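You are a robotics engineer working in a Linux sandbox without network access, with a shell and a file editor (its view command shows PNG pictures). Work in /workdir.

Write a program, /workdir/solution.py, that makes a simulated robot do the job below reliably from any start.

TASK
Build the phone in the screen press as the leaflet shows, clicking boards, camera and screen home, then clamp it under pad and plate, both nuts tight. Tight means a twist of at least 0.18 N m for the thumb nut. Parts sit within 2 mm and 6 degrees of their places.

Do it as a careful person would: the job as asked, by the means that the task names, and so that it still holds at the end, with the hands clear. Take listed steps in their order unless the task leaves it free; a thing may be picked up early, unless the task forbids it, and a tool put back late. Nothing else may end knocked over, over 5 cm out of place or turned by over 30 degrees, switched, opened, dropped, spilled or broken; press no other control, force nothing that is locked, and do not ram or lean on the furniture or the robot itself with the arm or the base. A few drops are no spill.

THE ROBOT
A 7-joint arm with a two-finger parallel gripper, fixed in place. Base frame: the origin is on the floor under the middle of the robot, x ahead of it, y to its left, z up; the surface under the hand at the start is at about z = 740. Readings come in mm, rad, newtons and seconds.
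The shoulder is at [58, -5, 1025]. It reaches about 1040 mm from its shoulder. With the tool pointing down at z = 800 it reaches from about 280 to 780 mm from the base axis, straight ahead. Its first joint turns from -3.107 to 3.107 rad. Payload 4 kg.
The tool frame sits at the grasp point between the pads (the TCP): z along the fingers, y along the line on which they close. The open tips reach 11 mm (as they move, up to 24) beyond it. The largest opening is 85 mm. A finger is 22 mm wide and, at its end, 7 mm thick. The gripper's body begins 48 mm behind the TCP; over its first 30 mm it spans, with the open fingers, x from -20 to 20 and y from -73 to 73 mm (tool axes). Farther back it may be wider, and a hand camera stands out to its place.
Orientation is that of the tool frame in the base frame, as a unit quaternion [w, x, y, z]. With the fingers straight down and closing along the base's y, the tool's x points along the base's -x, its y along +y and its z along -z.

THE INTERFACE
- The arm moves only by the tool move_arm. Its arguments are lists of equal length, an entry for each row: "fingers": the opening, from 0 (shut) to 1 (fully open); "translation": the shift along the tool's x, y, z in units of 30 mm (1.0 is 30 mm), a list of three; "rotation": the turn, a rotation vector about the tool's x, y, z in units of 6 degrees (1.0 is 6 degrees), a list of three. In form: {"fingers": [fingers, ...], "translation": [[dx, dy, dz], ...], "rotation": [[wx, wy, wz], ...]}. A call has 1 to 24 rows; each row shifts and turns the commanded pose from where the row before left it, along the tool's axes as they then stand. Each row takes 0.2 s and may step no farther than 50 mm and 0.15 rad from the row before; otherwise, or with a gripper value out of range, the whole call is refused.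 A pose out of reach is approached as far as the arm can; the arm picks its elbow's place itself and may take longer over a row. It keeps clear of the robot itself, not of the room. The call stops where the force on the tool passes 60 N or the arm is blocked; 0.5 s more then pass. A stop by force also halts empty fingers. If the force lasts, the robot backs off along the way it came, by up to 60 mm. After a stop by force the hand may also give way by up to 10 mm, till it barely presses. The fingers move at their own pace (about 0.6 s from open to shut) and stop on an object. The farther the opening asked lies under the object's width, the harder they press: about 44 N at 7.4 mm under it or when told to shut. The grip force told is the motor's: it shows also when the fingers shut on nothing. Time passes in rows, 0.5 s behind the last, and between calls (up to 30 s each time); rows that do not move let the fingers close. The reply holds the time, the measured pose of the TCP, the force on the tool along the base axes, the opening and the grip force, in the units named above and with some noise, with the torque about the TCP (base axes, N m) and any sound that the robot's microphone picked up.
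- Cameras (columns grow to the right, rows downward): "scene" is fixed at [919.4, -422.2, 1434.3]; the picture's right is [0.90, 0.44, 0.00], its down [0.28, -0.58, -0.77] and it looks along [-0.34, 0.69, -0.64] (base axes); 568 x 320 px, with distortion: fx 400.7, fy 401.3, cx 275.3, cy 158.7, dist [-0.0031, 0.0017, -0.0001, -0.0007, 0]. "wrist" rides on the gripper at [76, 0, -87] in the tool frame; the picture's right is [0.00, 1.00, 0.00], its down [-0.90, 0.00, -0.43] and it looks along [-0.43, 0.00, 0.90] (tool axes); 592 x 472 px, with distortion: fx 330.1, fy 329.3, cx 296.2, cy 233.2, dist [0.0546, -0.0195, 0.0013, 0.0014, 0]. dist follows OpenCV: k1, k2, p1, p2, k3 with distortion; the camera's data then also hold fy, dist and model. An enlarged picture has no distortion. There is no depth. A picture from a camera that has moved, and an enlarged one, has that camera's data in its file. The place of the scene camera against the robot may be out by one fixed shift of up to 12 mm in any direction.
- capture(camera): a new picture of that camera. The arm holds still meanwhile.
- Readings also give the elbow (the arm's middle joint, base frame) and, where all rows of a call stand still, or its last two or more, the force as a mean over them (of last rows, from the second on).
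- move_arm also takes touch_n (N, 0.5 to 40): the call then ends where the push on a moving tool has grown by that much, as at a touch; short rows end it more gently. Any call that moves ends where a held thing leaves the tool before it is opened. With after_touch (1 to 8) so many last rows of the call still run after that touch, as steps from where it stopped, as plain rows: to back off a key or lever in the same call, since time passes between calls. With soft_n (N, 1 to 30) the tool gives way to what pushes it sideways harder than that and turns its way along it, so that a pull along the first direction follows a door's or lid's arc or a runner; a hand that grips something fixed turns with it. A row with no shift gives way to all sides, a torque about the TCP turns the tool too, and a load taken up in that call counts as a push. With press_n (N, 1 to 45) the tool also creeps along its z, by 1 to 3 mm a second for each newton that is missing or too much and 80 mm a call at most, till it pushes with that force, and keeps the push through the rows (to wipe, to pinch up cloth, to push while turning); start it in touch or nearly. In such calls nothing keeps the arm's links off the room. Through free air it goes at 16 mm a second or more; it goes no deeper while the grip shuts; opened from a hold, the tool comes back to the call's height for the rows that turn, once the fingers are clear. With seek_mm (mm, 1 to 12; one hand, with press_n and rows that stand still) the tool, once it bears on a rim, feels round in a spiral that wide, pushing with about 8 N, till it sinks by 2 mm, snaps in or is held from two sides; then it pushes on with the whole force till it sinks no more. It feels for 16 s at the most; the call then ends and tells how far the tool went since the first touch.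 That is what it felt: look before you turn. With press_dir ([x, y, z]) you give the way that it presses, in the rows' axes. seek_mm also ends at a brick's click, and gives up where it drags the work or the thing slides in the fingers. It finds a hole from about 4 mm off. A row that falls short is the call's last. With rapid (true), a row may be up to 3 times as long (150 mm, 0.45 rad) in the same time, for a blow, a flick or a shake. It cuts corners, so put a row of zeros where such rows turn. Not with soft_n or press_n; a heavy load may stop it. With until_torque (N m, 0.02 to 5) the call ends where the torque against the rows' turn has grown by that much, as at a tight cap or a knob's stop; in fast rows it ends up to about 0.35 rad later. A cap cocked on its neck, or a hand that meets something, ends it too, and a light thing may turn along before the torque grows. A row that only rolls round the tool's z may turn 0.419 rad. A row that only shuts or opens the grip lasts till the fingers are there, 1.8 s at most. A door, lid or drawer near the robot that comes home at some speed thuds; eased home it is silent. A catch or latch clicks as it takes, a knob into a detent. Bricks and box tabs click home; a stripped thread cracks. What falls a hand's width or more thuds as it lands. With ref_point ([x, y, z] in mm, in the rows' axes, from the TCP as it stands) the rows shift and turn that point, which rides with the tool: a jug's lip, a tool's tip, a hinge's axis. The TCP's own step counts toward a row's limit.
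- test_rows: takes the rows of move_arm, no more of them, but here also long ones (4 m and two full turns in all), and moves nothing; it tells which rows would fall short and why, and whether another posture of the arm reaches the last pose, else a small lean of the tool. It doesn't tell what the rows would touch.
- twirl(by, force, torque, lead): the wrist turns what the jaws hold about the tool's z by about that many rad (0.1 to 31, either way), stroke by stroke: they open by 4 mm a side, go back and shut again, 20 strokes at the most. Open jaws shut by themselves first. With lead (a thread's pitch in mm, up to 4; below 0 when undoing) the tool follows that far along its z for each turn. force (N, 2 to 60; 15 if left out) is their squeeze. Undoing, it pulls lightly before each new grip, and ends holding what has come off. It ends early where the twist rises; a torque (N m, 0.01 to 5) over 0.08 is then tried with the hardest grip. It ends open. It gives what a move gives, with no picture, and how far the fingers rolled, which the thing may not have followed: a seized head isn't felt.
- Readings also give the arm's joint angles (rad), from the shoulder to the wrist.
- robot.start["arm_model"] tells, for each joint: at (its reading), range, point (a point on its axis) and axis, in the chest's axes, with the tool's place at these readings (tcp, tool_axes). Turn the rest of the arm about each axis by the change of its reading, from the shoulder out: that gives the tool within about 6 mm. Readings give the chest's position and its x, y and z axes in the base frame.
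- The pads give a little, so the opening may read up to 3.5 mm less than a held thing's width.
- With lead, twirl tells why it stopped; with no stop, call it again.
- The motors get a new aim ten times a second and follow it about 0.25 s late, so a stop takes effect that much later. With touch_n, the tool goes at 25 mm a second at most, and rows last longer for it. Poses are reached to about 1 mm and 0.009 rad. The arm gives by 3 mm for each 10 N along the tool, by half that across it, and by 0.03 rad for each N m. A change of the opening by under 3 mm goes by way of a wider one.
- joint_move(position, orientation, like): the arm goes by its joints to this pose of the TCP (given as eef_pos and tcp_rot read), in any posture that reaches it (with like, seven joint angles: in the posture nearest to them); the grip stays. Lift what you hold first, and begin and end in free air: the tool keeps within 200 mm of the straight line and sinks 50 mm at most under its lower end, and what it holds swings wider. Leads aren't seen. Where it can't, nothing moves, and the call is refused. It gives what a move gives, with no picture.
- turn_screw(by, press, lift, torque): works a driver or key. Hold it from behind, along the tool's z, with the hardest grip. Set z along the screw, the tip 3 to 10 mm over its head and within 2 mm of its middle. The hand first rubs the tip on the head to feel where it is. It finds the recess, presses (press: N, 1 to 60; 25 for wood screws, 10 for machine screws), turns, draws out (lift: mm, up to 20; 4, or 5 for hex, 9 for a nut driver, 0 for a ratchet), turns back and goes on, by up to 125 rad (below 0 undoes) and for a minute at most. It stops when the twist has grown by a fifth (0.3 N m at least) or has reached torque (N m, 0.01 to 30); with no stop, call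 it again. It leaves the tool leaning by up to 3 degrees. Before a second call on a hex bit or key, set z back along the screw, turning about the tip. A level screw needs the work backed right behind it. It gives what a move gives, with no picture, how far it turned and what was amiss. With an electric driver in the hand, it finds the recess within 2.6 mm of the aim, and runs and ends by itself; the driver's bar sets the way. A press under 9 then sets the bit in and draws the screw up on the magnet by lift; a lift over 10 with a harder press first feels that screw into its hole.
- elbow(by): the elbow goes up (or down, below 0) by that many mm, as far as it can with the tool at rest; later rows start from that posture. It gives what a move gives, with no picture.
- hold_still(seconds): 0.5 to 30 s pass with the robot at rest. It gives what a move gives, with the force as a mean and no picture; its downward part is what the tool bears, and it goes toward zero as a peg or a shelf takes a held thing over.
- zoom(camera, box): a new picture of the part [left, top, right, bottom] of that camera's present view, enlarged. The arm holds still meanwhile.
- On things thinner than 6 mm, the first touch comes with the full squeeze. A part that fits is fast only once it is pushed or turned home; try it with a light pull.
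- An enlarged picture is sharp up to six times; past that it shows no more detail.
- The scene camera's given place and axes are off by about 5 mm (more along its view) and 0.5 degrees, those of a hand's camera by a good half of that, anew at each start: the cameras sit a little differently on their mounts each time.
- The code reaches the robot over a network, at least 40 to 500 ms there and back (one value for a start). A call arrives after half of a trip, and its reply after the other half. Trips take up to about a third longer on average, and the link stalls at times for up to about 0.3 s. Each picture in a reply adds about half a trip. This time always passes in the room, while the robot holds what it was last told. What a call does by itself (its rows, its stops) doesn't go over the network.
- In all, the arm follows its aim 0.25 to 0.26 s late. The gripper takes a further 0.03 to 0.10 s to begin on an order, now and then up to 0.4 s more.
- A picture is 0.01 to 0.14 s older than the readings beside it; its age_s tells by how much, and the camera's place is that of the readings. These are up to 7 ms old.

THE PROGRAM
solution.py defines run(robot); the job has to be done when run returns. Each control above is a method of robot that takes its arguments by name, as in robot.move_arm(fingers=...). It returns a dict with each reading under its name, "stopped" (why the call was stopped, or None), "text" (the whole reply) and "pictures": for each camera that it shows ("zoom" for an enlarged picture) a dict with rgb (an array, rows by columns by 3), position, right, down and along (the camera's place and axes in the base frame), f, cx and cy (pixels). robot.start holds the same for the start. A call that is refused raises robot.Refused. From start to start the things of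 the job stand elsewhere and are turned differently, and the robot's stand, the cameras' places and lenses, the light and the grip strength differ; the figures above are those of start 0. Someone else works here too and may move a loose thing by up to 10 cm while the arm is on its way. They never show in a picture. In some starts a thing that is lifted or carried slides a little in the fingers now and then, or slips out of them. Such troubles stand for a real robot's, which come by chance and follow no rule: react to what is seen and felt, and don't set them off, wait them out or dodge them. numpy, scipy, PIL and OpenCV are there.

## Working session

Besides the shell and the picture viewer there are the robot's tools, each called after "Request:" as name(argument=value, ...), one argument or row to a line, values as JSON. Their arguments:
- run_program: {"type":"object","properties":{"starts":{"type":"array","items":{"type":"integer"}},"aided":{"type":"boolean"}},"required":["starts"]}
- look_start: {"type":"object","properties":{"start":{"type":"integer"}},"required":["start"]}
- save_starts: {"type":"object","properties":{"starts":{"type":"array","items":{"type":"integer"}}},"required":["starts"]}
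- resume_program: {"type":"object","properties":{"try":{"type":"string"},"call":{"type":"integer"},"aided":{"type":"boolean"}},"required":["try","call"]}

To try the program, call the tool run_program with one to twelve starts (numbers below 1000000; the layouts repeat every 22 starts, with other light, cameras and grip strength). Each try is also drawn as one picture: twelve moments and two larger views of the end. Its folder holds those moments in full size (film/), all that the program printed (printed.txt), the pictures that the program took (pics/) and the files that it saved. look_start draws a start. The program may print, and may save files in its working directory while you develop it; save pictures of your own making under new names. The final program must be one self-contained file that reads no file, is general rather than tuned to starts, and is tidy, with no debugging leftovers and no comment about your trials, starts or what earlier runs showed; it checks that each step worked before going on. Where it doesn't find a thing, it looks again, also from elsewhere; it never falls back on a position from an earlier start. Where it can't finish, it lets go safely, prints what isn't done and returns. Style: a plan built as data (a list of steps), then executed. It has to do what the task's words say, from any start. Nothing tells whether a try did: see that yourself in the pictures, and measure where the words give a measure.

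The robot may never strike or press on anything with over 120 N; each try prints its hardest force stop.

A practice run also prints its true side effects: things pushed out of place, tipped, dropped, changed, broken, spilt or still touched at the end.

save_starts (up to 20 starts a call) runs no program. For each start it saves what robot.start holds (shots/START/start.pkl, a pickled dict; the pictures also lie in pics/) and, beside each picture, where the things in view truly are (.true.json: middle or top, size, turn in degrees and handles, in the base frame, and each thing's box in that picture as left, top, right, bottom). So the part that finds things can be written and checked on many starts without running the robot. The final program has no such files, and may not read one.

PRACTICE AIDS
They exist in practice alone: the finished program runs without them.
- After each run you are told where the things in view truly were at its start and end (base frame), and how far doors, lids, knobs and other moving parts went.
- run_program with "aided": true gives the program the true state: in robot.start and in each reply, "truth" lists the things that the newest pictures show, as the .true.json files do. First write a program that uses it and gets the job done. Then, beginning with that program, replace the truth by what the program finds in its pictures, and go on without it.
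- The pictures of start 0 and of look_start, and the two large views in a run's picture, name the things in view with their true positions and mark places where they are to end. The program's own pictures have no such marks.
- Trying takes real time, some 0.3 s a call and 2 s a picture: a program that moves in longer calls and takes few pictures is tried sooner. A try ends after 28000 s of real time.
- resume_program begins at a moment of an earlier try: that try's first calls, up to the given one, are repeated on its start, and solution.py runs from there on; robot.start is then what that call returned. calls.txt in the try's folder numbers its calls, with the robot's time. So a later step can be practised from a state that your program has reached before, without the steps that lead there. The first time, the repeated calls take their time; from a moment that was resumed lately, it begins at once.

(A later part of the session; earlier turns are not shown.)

View /workdir/v/m1.png

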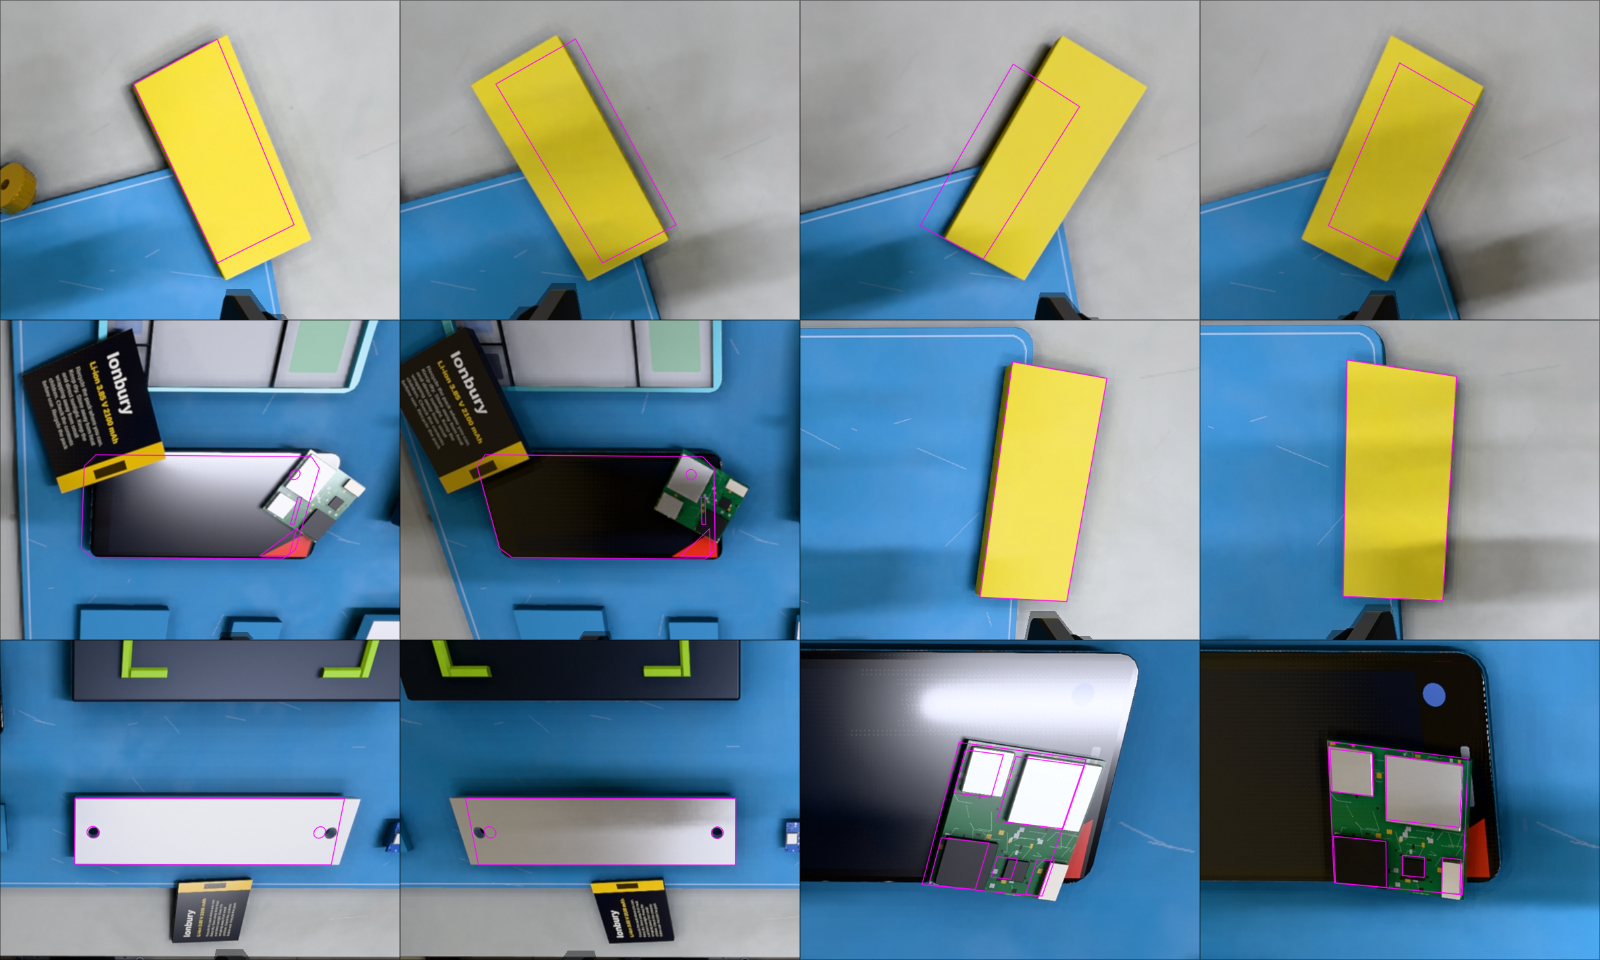

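```bash
cd /workdir && cat build.sh && wc -l src/*.py && cat src/10_geometry.py src/20_arm.py src/30_models.py
```

```text
#!/bin/bash
# dev: with notes; final: notes stripped
cd /workdir
if [ "$1" = final ]; then cat src/*.py | grep -v -E '^\s*note\(' > solution.py; else cat src/*.py dev_tail.py $1 > solution.py; fi
python -c "import solution" && wc -l solution.py
  147 src/10_geometry.py
  266 src/20_arm.py
  257 src/30_models.py
  367 src/40_vision.py
  154 src/50_bench.py
  211 src/60_finder.py
  284 src/70_hands.py
  314 src/80_job.py
 2000 total
"""Build a phone in the screen press and clamp it under pad and plate.

Lengths are in mm and poses are 4x4 matrices in the base frame. The press, the
job board and every part have their x along the phone, toward its camera end,
their y away from the robot and their origin in the middle of their underside.
"""
import copy
import itertools
import math
import re
from dataclasses import dataclass, replace

import cv2
import numpy as np
from scipy.optimize import least_squares
from scipy.spatial.transform import Rotation


class Trouble(Exception):
    """A step did not work out."""


# ------------------------------------------------------------------ geometry

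X, Y, Z = np.eye(3)
inverse = np.linalg.inv


def shift(x=0.0, y=0.0, z=0.0):
    pose = np.eye(4)
    pose[:3, 3] = x, y, z
    return pose


def spin(vector):
    pose = np.eye(4)
    pose[:3, :3] = cv2.Rodrigues(np.array(vector, float))[0]
    return pose


def turn(axis, degrees):
    return spin(np.asarray(axis, float) * math.radians(degrees))


def carry(pose, points):
    return np.asarray(points, float) @ pose[:3, :3].T + pose[:3, 3]


def place_of(pose):
    return pose[:3, 3].copy()


def rotation_vector(pose):
    return Rotation.from_matrix(pose[:3, :3]).as_rotvec()


def difference(start, end):
    """The shift and the turn, along the base's axes, that lead from one pose to the other."""
    return np.r_[place_of(end) - place_of(start), rotation_vector(end @ inverse(start))]


def nudged(pose, step):
    return shift(*(place_of(pose) + step[:3])) @ spin(step[3:]) @ shift(*-place_of(pose)) @ pose


def angle_between(first, second):
    return math.degrees(np.linalg.norm(rotation_vector(inverse(first) @ second)))


def tilt_of(pose):
    return math.degrees(math.acos(np.clip(pose[2, 2], -1, 1)))


def swing_and_yaw(pose):
    """Split an orientation into a turn about the vertical and a later swing."""
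    axis = np.cross(Z, pose[:3, 2])
    size = np.linalg.norm(axis)
    swing = axis / size * math.atan2(size, pose[2, 2]) if size > 1e-9 else np.zeros(3)
    return swing, heading_of((spin(-swing) @ pose)[:, 0])


def yaw_of(pose):
    return swing_and_yaw(pose)[1]


def heading_of(vector):
    return math.degrees(math.atan2(vector[1], vector[0]))


def level_pose(place, yaw):
    return shift(*place) @ turn(Z, yaw)


def wrap(degrees, period=360):
    return (degrees + period / 2) % period - period / 2


def unit(vectors):
    return vectors / np.maximum(np.linalg.norm(vectors, axis=-1, keepdims=True), 1e-9)


def flat(vector):
    return vector * np.array([1.0, 1.0, 0.0])


def spaced(low, high, step):
    return np.linspace(low, high, max(2, math.ceil((high - low) / step) + 1))


def corners(xs, ys, zs):
    return np.array(list(itertools.product(xs, ys, zs)), float)


FLIP = turn(Y, 180)


def pointing_down(yaw):
    return turn(Z, yaw) @ FLIP


class Relief:
    """The heights of everything on the bench, as the top faces of boxes."""

    def __init__(self, floor, boxes):
        """Each box is the pose of its top face's middle with half its length and width."""
        self.floor = floor
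        self.poses = np.array([pose for pose, _ in boxes]).reshape(-1, 4, 4)
        self.halves = np.array([half for _, half in boxes], float).reshape(-1, 2)

    def heights(self, points, margin=0.0):
        if not len(self.poses):
            return np.full(len(points), self.floor)
        origin, axes = self.poses[:, :3, 3], self.poses[:, :3, :3]
        dx = points[:, 0, None] - origin[:, 0]
        dy = points[:, 1, None] - origin[:, 1]
        dz = -(dx * axes[:, 0, 2] + dy * axes[:, 1, 2]) / axes[:, 2, 2]
        inside, margin = True, np.reshape(margin, (-1, 1))
        for k in range(2):
            along = dx * axes[:, 0, k] + dy * axes[:, 1, k] + dz * axes[:, 2, k]
            inside = inside & (abs(along) < self.halves[:, k] + margin / axes[:, 2, 2] ** k)
        slope = np.hypot(axes[:, 0, 2], axes[:, 1, 2]) / axes[:, 2, 2]
        return np.where(inside, origin[:, 2] + dz + margin * slope, self.floor).max(axis=1, initial=self.floor)

    def clearance(self, points, margin=0.0):
        return float((points[:, 2] - self.heights(points, margin)).min())


# ----------------------------------------------------------------------- arm

FULL_GAP = 85.0
PAD_HALF_WIDTH = 11.0
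PAD_THICKNESS = 7.0
ARM_STIFFNESS = 1.6
SPLAY = 0.25
THREAD_PITCH = 1.0


def tip_depth(gap):
    """How far the fingertips reach beyond the TCP; they swing on an arc."""
    return math.sqrt(55.0 ** 2 - (gap / 2 - 6.5) ** 2) - 30.85


def finger_boxes(gap):
    """Pads, their backs and their links, as x, y and z ranges in the tool frame."""
    tip, inner = tip_depth(gap), gap / 2
    one_side = [
        (PAD_HALF_WIDTH, (inner, inner + PAD_THICKNESS), (tip - 38, tip)),
        (8, (inner + PAD_THICKNESS, inner + 14), (tip - 38, tip - 9)),
        (18, (inner, inner + 20), (tip - 60, tip - 38)),
        (12, (inner + 20, min(inner + 55, 75)), (-75, tip - 46)),
    ]
    return [((-half, half), sorted((side * near, side * far)), heights)
            for half, (near, far), heights in one_side for side in (1, -1)]


PALM = ((-20, 20), (-73, 73), (-78, -48))
BODY_BOXES = [
    PALM,
    ((-40, 40), (-40, 40), (-340, -70)),
    ((55, 100), (-18, 18), (-120, -76)),
    ((35, 78), (-50, 50), (-165, -125)),
    ((-60, -35), (-20, 20), (-110, -55)),
]


def box_skin(box, step):
    grid = corners(*(spaced(low, high, step) for low, high in box))
    on_face = [np.isclose(grid[:, k], end) for k in range(3) for end in box[k]]
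    return grid[np.any(on_face, axis=0)]


BODY_POINTS = np.vstack([box_skin(box, 24) for box in BODY_BOXES])


def hand_points(gap):
    """Points all over the hand, each with the sideways margin that it needs."""
    boxes = finger_boxes(gap)
    tips = [corners(spaced(*xs, 4), spaced(*ys, 4), (zs[1], zs[1] - 6)) for xs, ys, zs in boxes[:2]]
    groups = [(np.vstack(tips), 0.0),
              (np.vstack([box_skin(box, 8) for box in boxes[:4]]), 0.0),
              (np.vstack([box_skin(box, 13) for box in boxes[4:]]), 5.0),
              (BODY_POINTS, 11.0)]
    return (np.vstack([points for points, _ in groups]),
            np.concatenate([np.full(len(points), margin) for points, margin in groups]))


class Arm:
    """Moves the tool and keeps track of its commanded and measured pose."""

    def __init__(self, robot):
        self.robot = robot
        model = robot.start["arm_model"]
        joints = np.array(model["point"]) + robot.start["chest position"]
        tcp = np.array(model["tcp"]) + robot.start["chest position"]
        self.shoulder = np.r_[joints[0, :2], joints[1, 2]]
        self.links = np.linalg.norm(np.diff([joints[1], joints[3], joints[5], tcp], axis=0), axis=1)
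        self.opening = FULL_GAP
        self.dice = np.random.default_rng(0)
        self.snaps = 0
        self.read(robot.start)
        self.aim = self.pose

    def read(self, reply):
        w, x, y, z = reply["tcp_rot"]
        self.pose = shift(*reply["eef_pos"])
        self.pose[:3, :3] = Rotation.from_quat([x, y, z, w]).as_matrix()
        self.gap = reply["finger_gap"]
        self.grip = reply["finger_force"]
        self.snaps += reply["text"].count("snap")
        self.joints = np.array(reply["joint angles"])
        self.force = np.array(reply.get("mean force", reply["contact_force"]))
        return reply

    def posture(self, pose, near=None):
        """Joint angles with the elbow up, or None if the pose is out of reach."""
        upper, fore, hand = self.links
        wrist = place_of(pose) - hand * pose[:3, 2] - self.shoulder
        span = np.linalg.norm(wrist)
        if not 290 < span < upper + fore - 4:
            return None
        heading = math.atan2(wrist[1], wrist[0])
        lean = math.acos(wrist[2] / span) - math.acos((upper ** 2 + span ** 2 - fore ** 2) / (2 * upper * span))
        bend = math.pi - math.acos((upper ** 2 + fore ** 2 - span ** 2) / (2 * upper * fore))
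        rest = (spin(Z * heading) @ spin(Y * (lean + bend))).T @ pose @ turn(Z, 180)
        angles = np.array([-math.atan2(rest[1, 2], rest[0, 2]), math.acos(np.clip(rest[2, 2], -1, 1)),
                           -math.atan2(rest[2, 1], -rest[2, 0])])
        choices = np.array([angles, angles * (1, -1, 1) + (math.pi, 0, math.pi)])
        middle = np.zeros(3) if near is None else near[4:]
        choices = middle + wrap(choices - middle, 2 * math.pi)
        cost = abs(choices - middle) @ ((1, 0, 0) if near is None else (1, 1, 1))
        return np.r_[-heading, lean, 0, bend, choices[cost.argmin()]]

    @staticmethod
    def within_limits(joints, spare=0.0):
        return joints is not None and bool(np.all(abs(joints[4:]) < np.array([2.9, 2.0, 2.95]) - spare))

    def reaches(self, pose, lift=45.0):
        postures = [self.posture(shift(z=height) @ pose) for height in (0, lift)]
        return all(self.within_limits(joints, (0, 0.02, 0.15)) for joints in postures)

    def course(self, start, goal, bow):
        """Poses along a line that bows toward the robot, turning the way round that the wrist allows."""
        swing0, yaw0 = swing_and_yaw(start @ FLIP)
        swing1, yaw1 = swing_and_yaw(goal @ FLIP)
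        short = wrap(yaw1 - yaw0)
        inward = -unit(flat(place_of(start) + place_of(goal)))
        options = []
        for twist in (short, short - math.copysign(360, short)):
            angle = math.hypot(math.radians(twist), np.linalg.norm(swing1 - swing0))
            distance = np.linalg.norm(place_of(goal) - place_of(start)) + 4 * bow
            count = max(1, math.ceil(max(distance / 12, angle / 0.065)))
            poses = [shift(*(place_of(start) * (1 - u) + place_of(goal) * u + 4 * u * (1 - u) * bow * inward))
                     @ spin(swing0 * (1 - u) + swing1 * u) @ pointing_down(yaw0 + twist * u)
                     for u in np.linspace(0, 1, count + 1)]
            joints, strain = self.joints, 0.0
            for pose in poses:
                found = self.posture(pose, joints)
                joints = joints if found is None else found
                strain += max(0.0, abs(joints[6]) - 2.95)
            options.append((strain + 1e-3 * abs(twist), poses))
        return min(options, key=lambda option: option[0])[1]

    def follow(self, poses, rest=0, **options):
        """Send one row per pose, then `rest` rows that stand still."""
        poses = list(poses) + [poses[-1]] * rest
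        for first in range(0, len(poses), 24):
            batch = [self.aim] + poses[first:first + 24]
            steps = [inverse(a) @ b for a, b in zip(batch, batch[1:])]
            reply = self.read(self.robot.move_arm(
                fingers=[self.opening / FULL_GAP] * len(steps),
                translation=[(place_of(step) / 30).tolist() for step in steps],
                rotation=[(np.degrees(rotation_vector(step)) / 6).tolist() for step in steps],
                **options))
            self.aim = batch[-1]
            if reply["stopped"] or "out of reach" in reply["text"] or "press_n" in options:
                self.resume_from(batch[0], batch[-1], reply)
                break
        return reply

    def resume_from(self, start, goal, reply):
        """Where the commanded pose lies after a call that was cut short."""
        if "on the row's line" in (reply["stopped"] or "") and angle_between(start, goal) < 0.5:
            line = unit(place_of(goal) - place_of(start))
            self.aim = shift(*(line * (line @ (place_of(self.pose) - place_of(start))))) @ start
        else:
            self.aim = self.pose

    def line(self, goal, step=20.0, rest=0, **options):
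        """A short straight move."""
        change = inverse(self.aim) @ goal
        count = max(1, math.ceil(max(np.linalg.norm(place_of(change)) / step, angle_between(self.aim, goal) / 6)))
        poses = [self.aim @ shift(*(place_of(change) * u)) @ spin(rotation_vector(change) * u)
                 for u in np.arange(1, count + 1) / count]
        return self.follow(poses, rest, **options)

    def rise(self, height, **options):
        return self.line(shift(z=height) @ self.aim, **options)

    def travel(self, goal, relief, load=None, headroom=10.0):
        """Go up, across and down, with hand and load clear of everything."""
        points, margins = hand_points(self.gap)
        margins = margins + 6
        if load is not None:
            points, margins = np.vstack([points, load]), np.r_[margins, np.full(len(load), 8.0)]
        for bow in (0, 70, 160):
            course = self.course(self.aim, goal, bow)
            lacks = np.array([headroom - relief.clearance(carry(pose, points), margins) for pose in course])
            heights = np.array([pose[2, 3] for pose in course])
            cruise = (heights + lacks).max() if lacks.max() > 0 else 0.0
            across = [shift(z=max(0.0, cruise - height)) @ pose for pose, height in zip(course, heights)]
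            if all(self.within_limits(self.posture(pose), (0, 0, -9)) for pose in across[1:]):
                break
        pace = 3 if angle_between(across[0], across[1]) < 2.6 else 2
        reply = self.follow(self.climb(course[0], across[0]) + across[:0:-pace][::-1]
                            + self.climb(across[-1], course[-1]))
        if reply["stopped"] or np.linalg.norm(place_of(self.pose) - place_of(goal)) > 8:
            raise Trouble("the arm was stopped on its way: " + (reply["stopped"] or "out of reach"))
        self.aim = nudged(self.aim, 0.3 * difference(self.aim, self.pose))

    @staticmethod
    def climb(start, goal):
        rise = goal[2, 3] - start[2, 3]
        if abs(rise) < 0.1:
            return []
        count = math.ceil(abs(rise) / 20)
        return [start] + [shift(z=rise * (k + 1) / count) @ start for k in range(count)] + [goal]

    def settle(self, goal, across=0.3, upright=0.45, tries=30):
        """Creep onto a pose. The joints move in small steps, so the aim is varied till one fits."""
        outward = unit(flat(place_of(goal) - self.shoulder))
        axes = np.array([np.cross(Z, outward), outward, Z])
        tip = Z * tip_depth(self.gap)
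        offset, roll = np.zeros(3), np.zeros(3)
        for attempt in range(tries):
            self.line(nudged(goal, np.r_[offset @ axes, roll[[1, 0, 2]] * (1, 1, 0) @ axes]))
            miss = axes @ (carry(self.pose, tip) - carry(goal, tip))
            off = abs(miss) > np.array([across, across, upright]) * (1 + attempt / tries)
            if not off.any():
                break
            off[1:] = off[1:].any()
            lag = axes @ (place_of(self.pose) - place_of(self.aim))
            self.aim = shift(*(off * lag * np.where(abs(lag) > 1.2, 0.7, 1 / min(attempt + 3, 6)) @ axes)) @ self.aim
            offset[off] = self.dice.uniform(-0.2, 0.2, off.sum())
            roll[off] = self.dice.uniform(-0.004, 0.004, off.sum())

    def set_gap(self, opening):
        self.opening = float(np.clip(opening, 0, FULL_GAP))
        return self.follow([self.aim], rest=2)

    def open_clear(self, relief):
        """Rise until the fingers can open wide, and open them."""
        hands = [hand_points(gap) for gap in np.linspace(self.gap, FULL_GAP, 6)]
        lack = 6 - min(relief.clearance(carry(self.aim, points), margins + 4) for points, margins in hands)
        if lack > 0:
            self.rise(min(lack, 60))
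        self.set_gap(FULL_GAP)

    def rest_force(self):
        self.follow([self.aim], rest=2)
        return self.force

    def tip(self):
        return carry(self.pose, Z * tip_depth(self.gap))

    def touch_down(self, depth, force=3.5):
        """Go down until something is felt; tells whether it was."""
        return bool(self.rise(-depth, step=40, touch_n=force)["stopped"])

    def bear(self, force, rest_force):
        """Push down with that force, easing off sideways so that the work is not dragged."""
        inward = unit(flat(self.shoulder - place_of(self.pose)))
        for _ in range(10):
            push = self.force - rest_force
            if push[2] > 0.9 * force:
                break
            down = min(max((force - push[2]) / ARM_STIFFNESS, 0.8), 5.0)
            aside = np.clip(flat(push) / (3 * ARM_STIFFNESS), -1, 1) + inward * down * SPLAY
            self.line(shift(*(aside - Z * down)) @ self.aim, rest=2)

    def back_off(self, height):
        """Come away upward from a push, by the way in which the arm springs back."""
        self.line(shift(z=0.5) @ shift(*(place_of(self.pose) - place_of(self.aim))) @ self.aim)
        self.rise(height)

    def twirl(self, angle, torque):
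        """Turn a nut down; gives the angle turned and whether the twist rose to the torque."""
        reply = self.read(self.robot.twirl(by=angle, force=20, lead=THREAD_PITCH, torque=torque))
        note('   twirl', angle, torque, brief(reply), [key for key in reply if 'roll' in key])
        self.aim, self.opening = self.pose, min(self.gap, FULL_GAP)
        rolled = re.search(r"fingers rolled: (-?[\d.]+)", reply["text"])
        return float(rolled[1]) if rolled else 0.0, "rose to the torque" in reply["text"]


# -------------------------------------------------------------------- models

BRIGHT, DARK = 1, -1


@dataclass
class Face:
    """A flat, convex patch of a thing, as seen from above."""
    outline: np.ndarray
    z: float
    colour: str = None
    contrast: int = 0
    near_z: float = None
    edges: bool = True


def rectangle(xs, ys, z, colour=None, contrast=0, chamfer=0.0, **options):
    """near_z is the height of the edge that shows on the sides facing the camera (nan: none)."""
    (x0, x1), (y0, y1) = (span if isinstance(span, tuple) else (-span, span) for span in (xs, ys))
    c = chamfer
    outline = [(x0 + c, y0), (x1 - c, y0), (x1, y0 + c), (x1, y1 - c),
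               (x1 - c, y1), (x0 + c, y1), (x0, y1 - c), (x0, y0 + c)]
    return Face(np.array(outline if c else outline[::2], float), z, colour, contrast, **options)


def disc(x, y, radius, z, colour=None, contrast=0, **options):
    count = int(np.clip(4 * round(radius), 4, 28))
    angles = 2 * np.pi * (np.arange(count) + 0.5) / count
    ring = radius / math.cos(math.pi / count) * np.c_[np.cos(angles), np.sin(angles)]
    return Face(ring + (x, y), z, colour, contrast, **options)


def depth_inside(outline, points):
    sides = np.roll(outline, -1, axis=0) - outline
    inward = unit(np.c_[-sides[:, 1], sides[:, 0]])
    return ((points[:, None, :2] - outline) * inward).sum(axis=2).min(axis=1)


class Model:
    """The size of a thing, with sample points on its edges and colours."""

    def __init__(self, size, faces, symmetric=False, stands_on=None):
        self.size = np.array(size, float)
        self.faces = faces
        self.symmetric = symmetric
        self.radius = math.hypot(*size[:2]) / 2
        self.edges = self.sample_edges()
        self.colours = self.sample_colours(stands_on)

    def sample_edges(self):
        rows = []
        pitch = max(2.0, self.radius / 14)
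        for face in self.faces:
            breadth = np.ptp(face.outline, axis=0).min()
            near_z = face.z if face.near_z is None else face.near_z
            for start, end in zip(face.outline, np.roll(face.outline, -1, axis=0)):
                length = np.linalg.norm(end - start)
                tangent = (end - start) / length
                slanted_corner = len(face.outline) == 8 and 0.1 < abs(tangent[0]) < 0.9 and breadth > 20
                if not face.edges or slanted_corner or length < 1.2 < np.ptp(face.outline, axis=0).max() / 4:
                    continue
                count = max(1, round(length / pitch))
                for u in (np.arange(count) + 0.5) / count:
                    rows.append((*(start + u * (end - start)), face.z, *tangent, 0, tangent[1], -tangent[0], 0,
                                 length / count, face.contrast, breadth, near_z))
        rows = np.array(rows)
        return dict(point=rows[:, 0:3], tangent=rows[:, 3:6], normal=rows[:, 6:9], length=rows[:, 9],
                    contrast=rows[:, 10], breadth=rows[:, 11], near_z=rows[:, 12])

    def edges_seen_from(self, eye, window):
        """The edges that show from there and are coarse enough for a search window that wide."""
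        edges = dict(self.edges)
        sight = unit(eye - edges["point"])
        facing = (sight * edges["normal"]).sum(axis=1) > 0.03
        edges["point"] = np.c_[edges["point"][:, :2], np.where(facing, edges["near_z"], edges["point"][:, 2])]
        use = (~np.isnan(edges["point"][:, 2]) & (sight[:, 2] > 0.25)
               & ((edges["breadth"] > 1.2 * window) | (edges["length"] > 2 * edges["breadth"])))
        return {key: value[use] for key, value in edges.items()}

    def sample_colours(self, stands_on):
        """Groups of (colour, whether it is wanted there, points); the last group lies just outside."""
        half = self.size[:2] / 2
        step = max(0.7, self.radius / 60)
        grid = corners(spaced(-half[0], half[0], step), spaced(-half[1], half[1], step), [0])
        names = np.full(len(grid), "", object)
        inset = min(1.2, self.radius / 14)
        for face in self.faces:
            depth = depth_inside(face.outline, grid)
            names[depth > -inset] = ""
            names[depth > inset] = face.colour or ""
            grid[depth > inset, 2] = face.z
        dice = np.random.default_rng(0)
        groups = [(name, True, dice.permutation(grid[names == name])[:24]) for name in sorted(set(names) - {""})]
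        around = half + 3 + self.radius / 30
        ring = corners(spaced(-around[0], around[0], around[0] / 3), spaced(-around[1], around[1], around[1] / 2.5),
                       [self.size[2] / 2])
        ring = ring[np.isclose(abs(ring[:, :2]), around).any(axis=1)]
        body = self.faces[0].colour
        if stands_on:
            return groups + [(stands_on, True, ring)]
        return groups + ([(body, False, ring)] if body else [])

    def top(self, pose):
        """The box that stands for the thing in a relief."""
        if tilt_of(pose) < 30:
            return pose @ shift(z=self.size[2]), self.size[:2] / 2
        frame = shift(*self.middle(pose)) @ turn(Z, heading_of(pose[:3, 2]))
        points = carry(inverse(frame) @ pose, self.hull())
        return frame @ shift(z=points[:, 2].max()), abs(points[:, :2]).max(axis=0)

    def middle(self, pose):
        return carry(pose, (0, 0, self.size[2] / 2))

    def hull(self, step=10.0):
        x, y, z = self.size
        return box_skin(((-x / 2, x / 2), (-y / 2, y / 2), (0, z)), step)


def circle(radius, z, count):
    angles = np.linspace(0, 2 * np.pi, count, endpoint=False)
    return np.c_[radius * np.cos(angles), radius * np.sin(angles), np.full(count, z)]


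class Nut(Model):
    """A knurled head on a collar; it may lie any way up."""

    DRUMS = ((13.2, 6.0, 16.0), (8.0, 0.0, 6.0))
    RIMS = ((13.0, 15.8, 36), (13.0, 6.2, 36), (7.9, 0.1, 24), (3.3, 16.0, 16), (3.3, 0.0, 16))

    def __init__(self):
        super().__init__((26.4, 26.4, 16), [disc(0, 0, 13, 16, "gold")], symmetric=True)

    def drums(self):
        return [np.vstack([circle(radius, z, 20) for z in ends]) for radius, *ends in self.DRUMS]

    def hull(self, step=None):
        return np.vstack(self.drums())

    def edges_seen_from(self, eye, window):
        points = np.vstack([circle(*rim) for rim in self.RIMS])
        tangents = unit(np.cross(Z, points))
        for radius, low, high in self.DRUMS:
            for side in (1, -1):
                flank = side * radius * unit(np.cross(Z, eye))
                points = np.vstack([points, flank + np.outer(spaced(low + 1.5, high - 1.5, 2), Z)])
        tangents = np.vstack([tangents, np.tile(Z, (len(points) - len(tangents), 1))])
        sight = unit(eye - points)
        path = points[:, None] + np.arange(1.0, 30)[:, None] * sight[:, None]
        hidden = np.any([(np.hypot(path[..., 0], path[..., 1]) < radius - 0.3) & (path[..., 2] > low)
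                         & (path[..., 2] < high) for radius, low, high in self.DRUMS], axis=(0, 2))
        normals = np.cross(tangents, sight)
        use = ~hidden & (np.linalg.norm(normals, axis=1) > 0.45)
        return dict(point=points[use], tangent=tangents[use], normal=unit(normals[use]),
                    length=np.full(use.sum(), 1.5), contrast=np.zeros(use.sum()))


NONE = math.nan
BOARD_THICKNESS = 6.0
PRESS_TOP = 20.0
BRACKET_TOP = 24.0
STUD_X, STUD_TOP = 82.0, 54.0
FLOOR, RIB_TOP, RIM_TOP = 2.0, 4.3, 5.3
PART_HEIGHT = 5.0
LEAFLET = (420.0, 306.0)

BRACKETS = [(tuple(sorted((sx * xs[0], sx * xs[1]))), tuple(sorted((sy * ys[0], sy * ys[1]))))
            for sx in (1, -1) for sy in (1, -1) for xs, ys in (((43.8, 69.8), (30.1, 35.8)), ((64.1, 69.8), (9.8, 35.8)))]

# The blocks that the job board has for its parts: middle, half size and height.
BLOCKS = {
    "screen": ((-205, 2), (60, 26), 5),
    "plate": ((0, -90), (93, 22), 7),
    "main board": ((-160, -90), (15.5, 17.5), 7),
    "battery": ((-245, -90), (28, 25.5), 7),
    "charging board": ((140, -95), (7.7, 9), 7),
    "camera": ((190, -95), (6, 5), 7),
    "card reader": ((240, -95), (6.4, 5), 7),
    "speaker": ((165, -40), (7.7, 6), 7),
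    "motor": ((215, -40), (7.7, 4.2), 7),
}


def rib(xs, ys):
    return rectangle(xs, ys, RIB_TOP, None, DARK, near_z=FLOOR)


MODELS = {
    "board": Model((620, 280, BOARD_THICKNESS), [
        rectangle(310, 140, BOARD_THICKNESS, "blue", chamfer=12, near_z=NONE),
    ], symmetric=True),
    "press": Model((196, 96, PRESS_TOP), [
        rectangle(97.7, 47.7, PRESS_TOP - 1.5, "black", DARK, near_z=NONE),
        *[rectangle(xs, ys, BRACKET_TOP - 0.4, "lime", BRIGHT) for xs, ys in BRACKETS],
    ], symmetric=True, stands_on="blue"),
    "housing": Model((128, 60, RIM_TOP), [
        rectangle(64, 30, RIM_TOP, None, chamfer=6),
        rectangle(60, 28, FLOOR, "pale", edges=False),
        rectangle((-56.25, -43.25), (17.0, 25.2), FLOOR, "peach"),
        rectangle((-56.25, -43.25), (-5.45, 9.15), FLOOR, "lilac"),
        rectangle((-56.25, -43.25), (-24.95, -13.95), FLOOR, None, DARK),
        rectangle((45.9, 56.9), (15.7, 25.1), FLOOR, "pink"),
        rectangle((30.05, 53.75), (-21.2, 4.8), FLOOR, "mint"),
        rib((-39.6, -38.8), 27), rib((22.7, 23.5), 27), rib((41.8, 42.6), (13.5, 27)),
        rib((-59, -40.5), (13.55, 14.35)), rib((-59, -40.5), (-10.6, -9.8)), rib((24.5, 59), (12.05, 12.85)),
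    ]),
    "main board": Model((35, 39, PART_HEIGHT), [
        rectangle(17.5, 19.5, 2.8, "green", near_z=NONE),
        rectangle((-17, -12), (8, 18.5), 5, "pale", BRIGHT),
        rectangle((-7.0, -1.1), (8.9, 14.9), 3.8, "black", DARK, near_z=2.8),
        rectangle((3, 16.5), (5, 18.5), 5, "black", DARK, near_z=2.8),
        rectangle((-16.3, 2.7), (-18.2, -1.2), 5, "pale", BRIGHT),
        rectangle((6.1, 16.3), (-18.2, -7.2), 5, "pale", BRIGHT),
    ]),
    "card reader": Model((16.8, 13.8, PART_HEIGHT), [
        rectangle(8.3, 6.8, 4.9, "pale", BRIGHT),
        *[rectangle((x - 1, x + 1), 3.9, 5, "straw", DARK) for x in (-4.5, 0, 4.5)],
    ], symmetric=True),
    "camera": Model((16.2, 13.8, PART_HEIGHT), [
        rectangle(8.1, 6.9, 4.2, "red"),
        disc(0, 0, 5.6, 5, "black", DARK, near_z=4.2),
        disc(0, 0, 2.55, 5),
    ], symmetric=True),
    "charging board": Model((19.3, 22, PART_HEIGHT), [
        rectangle(9.65, 11, 2.8, "navy"),
        rectangle((-9.5, -1.8), 4.3, 4.6, "pale", BRIGHT, chamfer=1.2, near_z=NONE),
        rectangle((5.4, 8.7), 9.5, 5, "black", DARK, near_z=2.8),
    ]),
    "motor": Model((19.3, 12.3, PART_HEIGHT), [
        rectangle(9.6, 6.1, 4.9, "orange"),
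        rectangle(4.9, 5.05, 5, "orange"),
    ], symmetric=True),
    "speaker": Model((19.3, 16.2, PART_HEIGHT), [
        rectangle(9.65, 8.1, 4.9, "black", DARK, near_z=NONE),
        rectangle(6.8, 5.4, 5, None, edges=False),
        *[disc(2.06 * i, 2.38 * j, 0.65, 5, None, BRIGHT) for i in range(-3, 4) for j in range(-2, 3)],
    ], symmetric=True),
    "battery": Model((60, 55, PART_HEIGHT), [
        rectangle(30, 27.5, 5, "black", near_z=NONE),
        rectangle((-25, 16), (-20, 20), 5, None, edges=False),
        rectangle((21.3, 30), 27.5, 5, "yellow", BRIGHT),
        rectangle((24, 28.8), 8.25, 5, None, DARK),
    ]),
    "screen": Model((128, 60, 4.8), [
        rectangle(64, 30, 4.4, "black", DARK, chamfer=6, near_z=NONE),
        disc(51.5, 20.5, 2.7, 4.6, "navy", BRIGHT),
        rectangle((56.6, 58.8), 8, 4.6, None, BRIGHT),
        Face(np.array([(61, -10.5), (43.5, -28), (61, -28)]), 4.6, "red", BRIGHT),
    ]),
    "pad": Model((118, 52, 8), [rectangle(59, 26, 8, "yellow")], symmetric=True),
    "plate": Model((190, 48, 8), [
        rectangle(95, 24, 8, "pale"),
        disc(-STUD_X, 0, 4.1, 8, None, DARK), disc(STUD_X, 0, 4.1, 8, None, DARK),
    ], symmetric=True),
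    "nut": Nut(),
}
```

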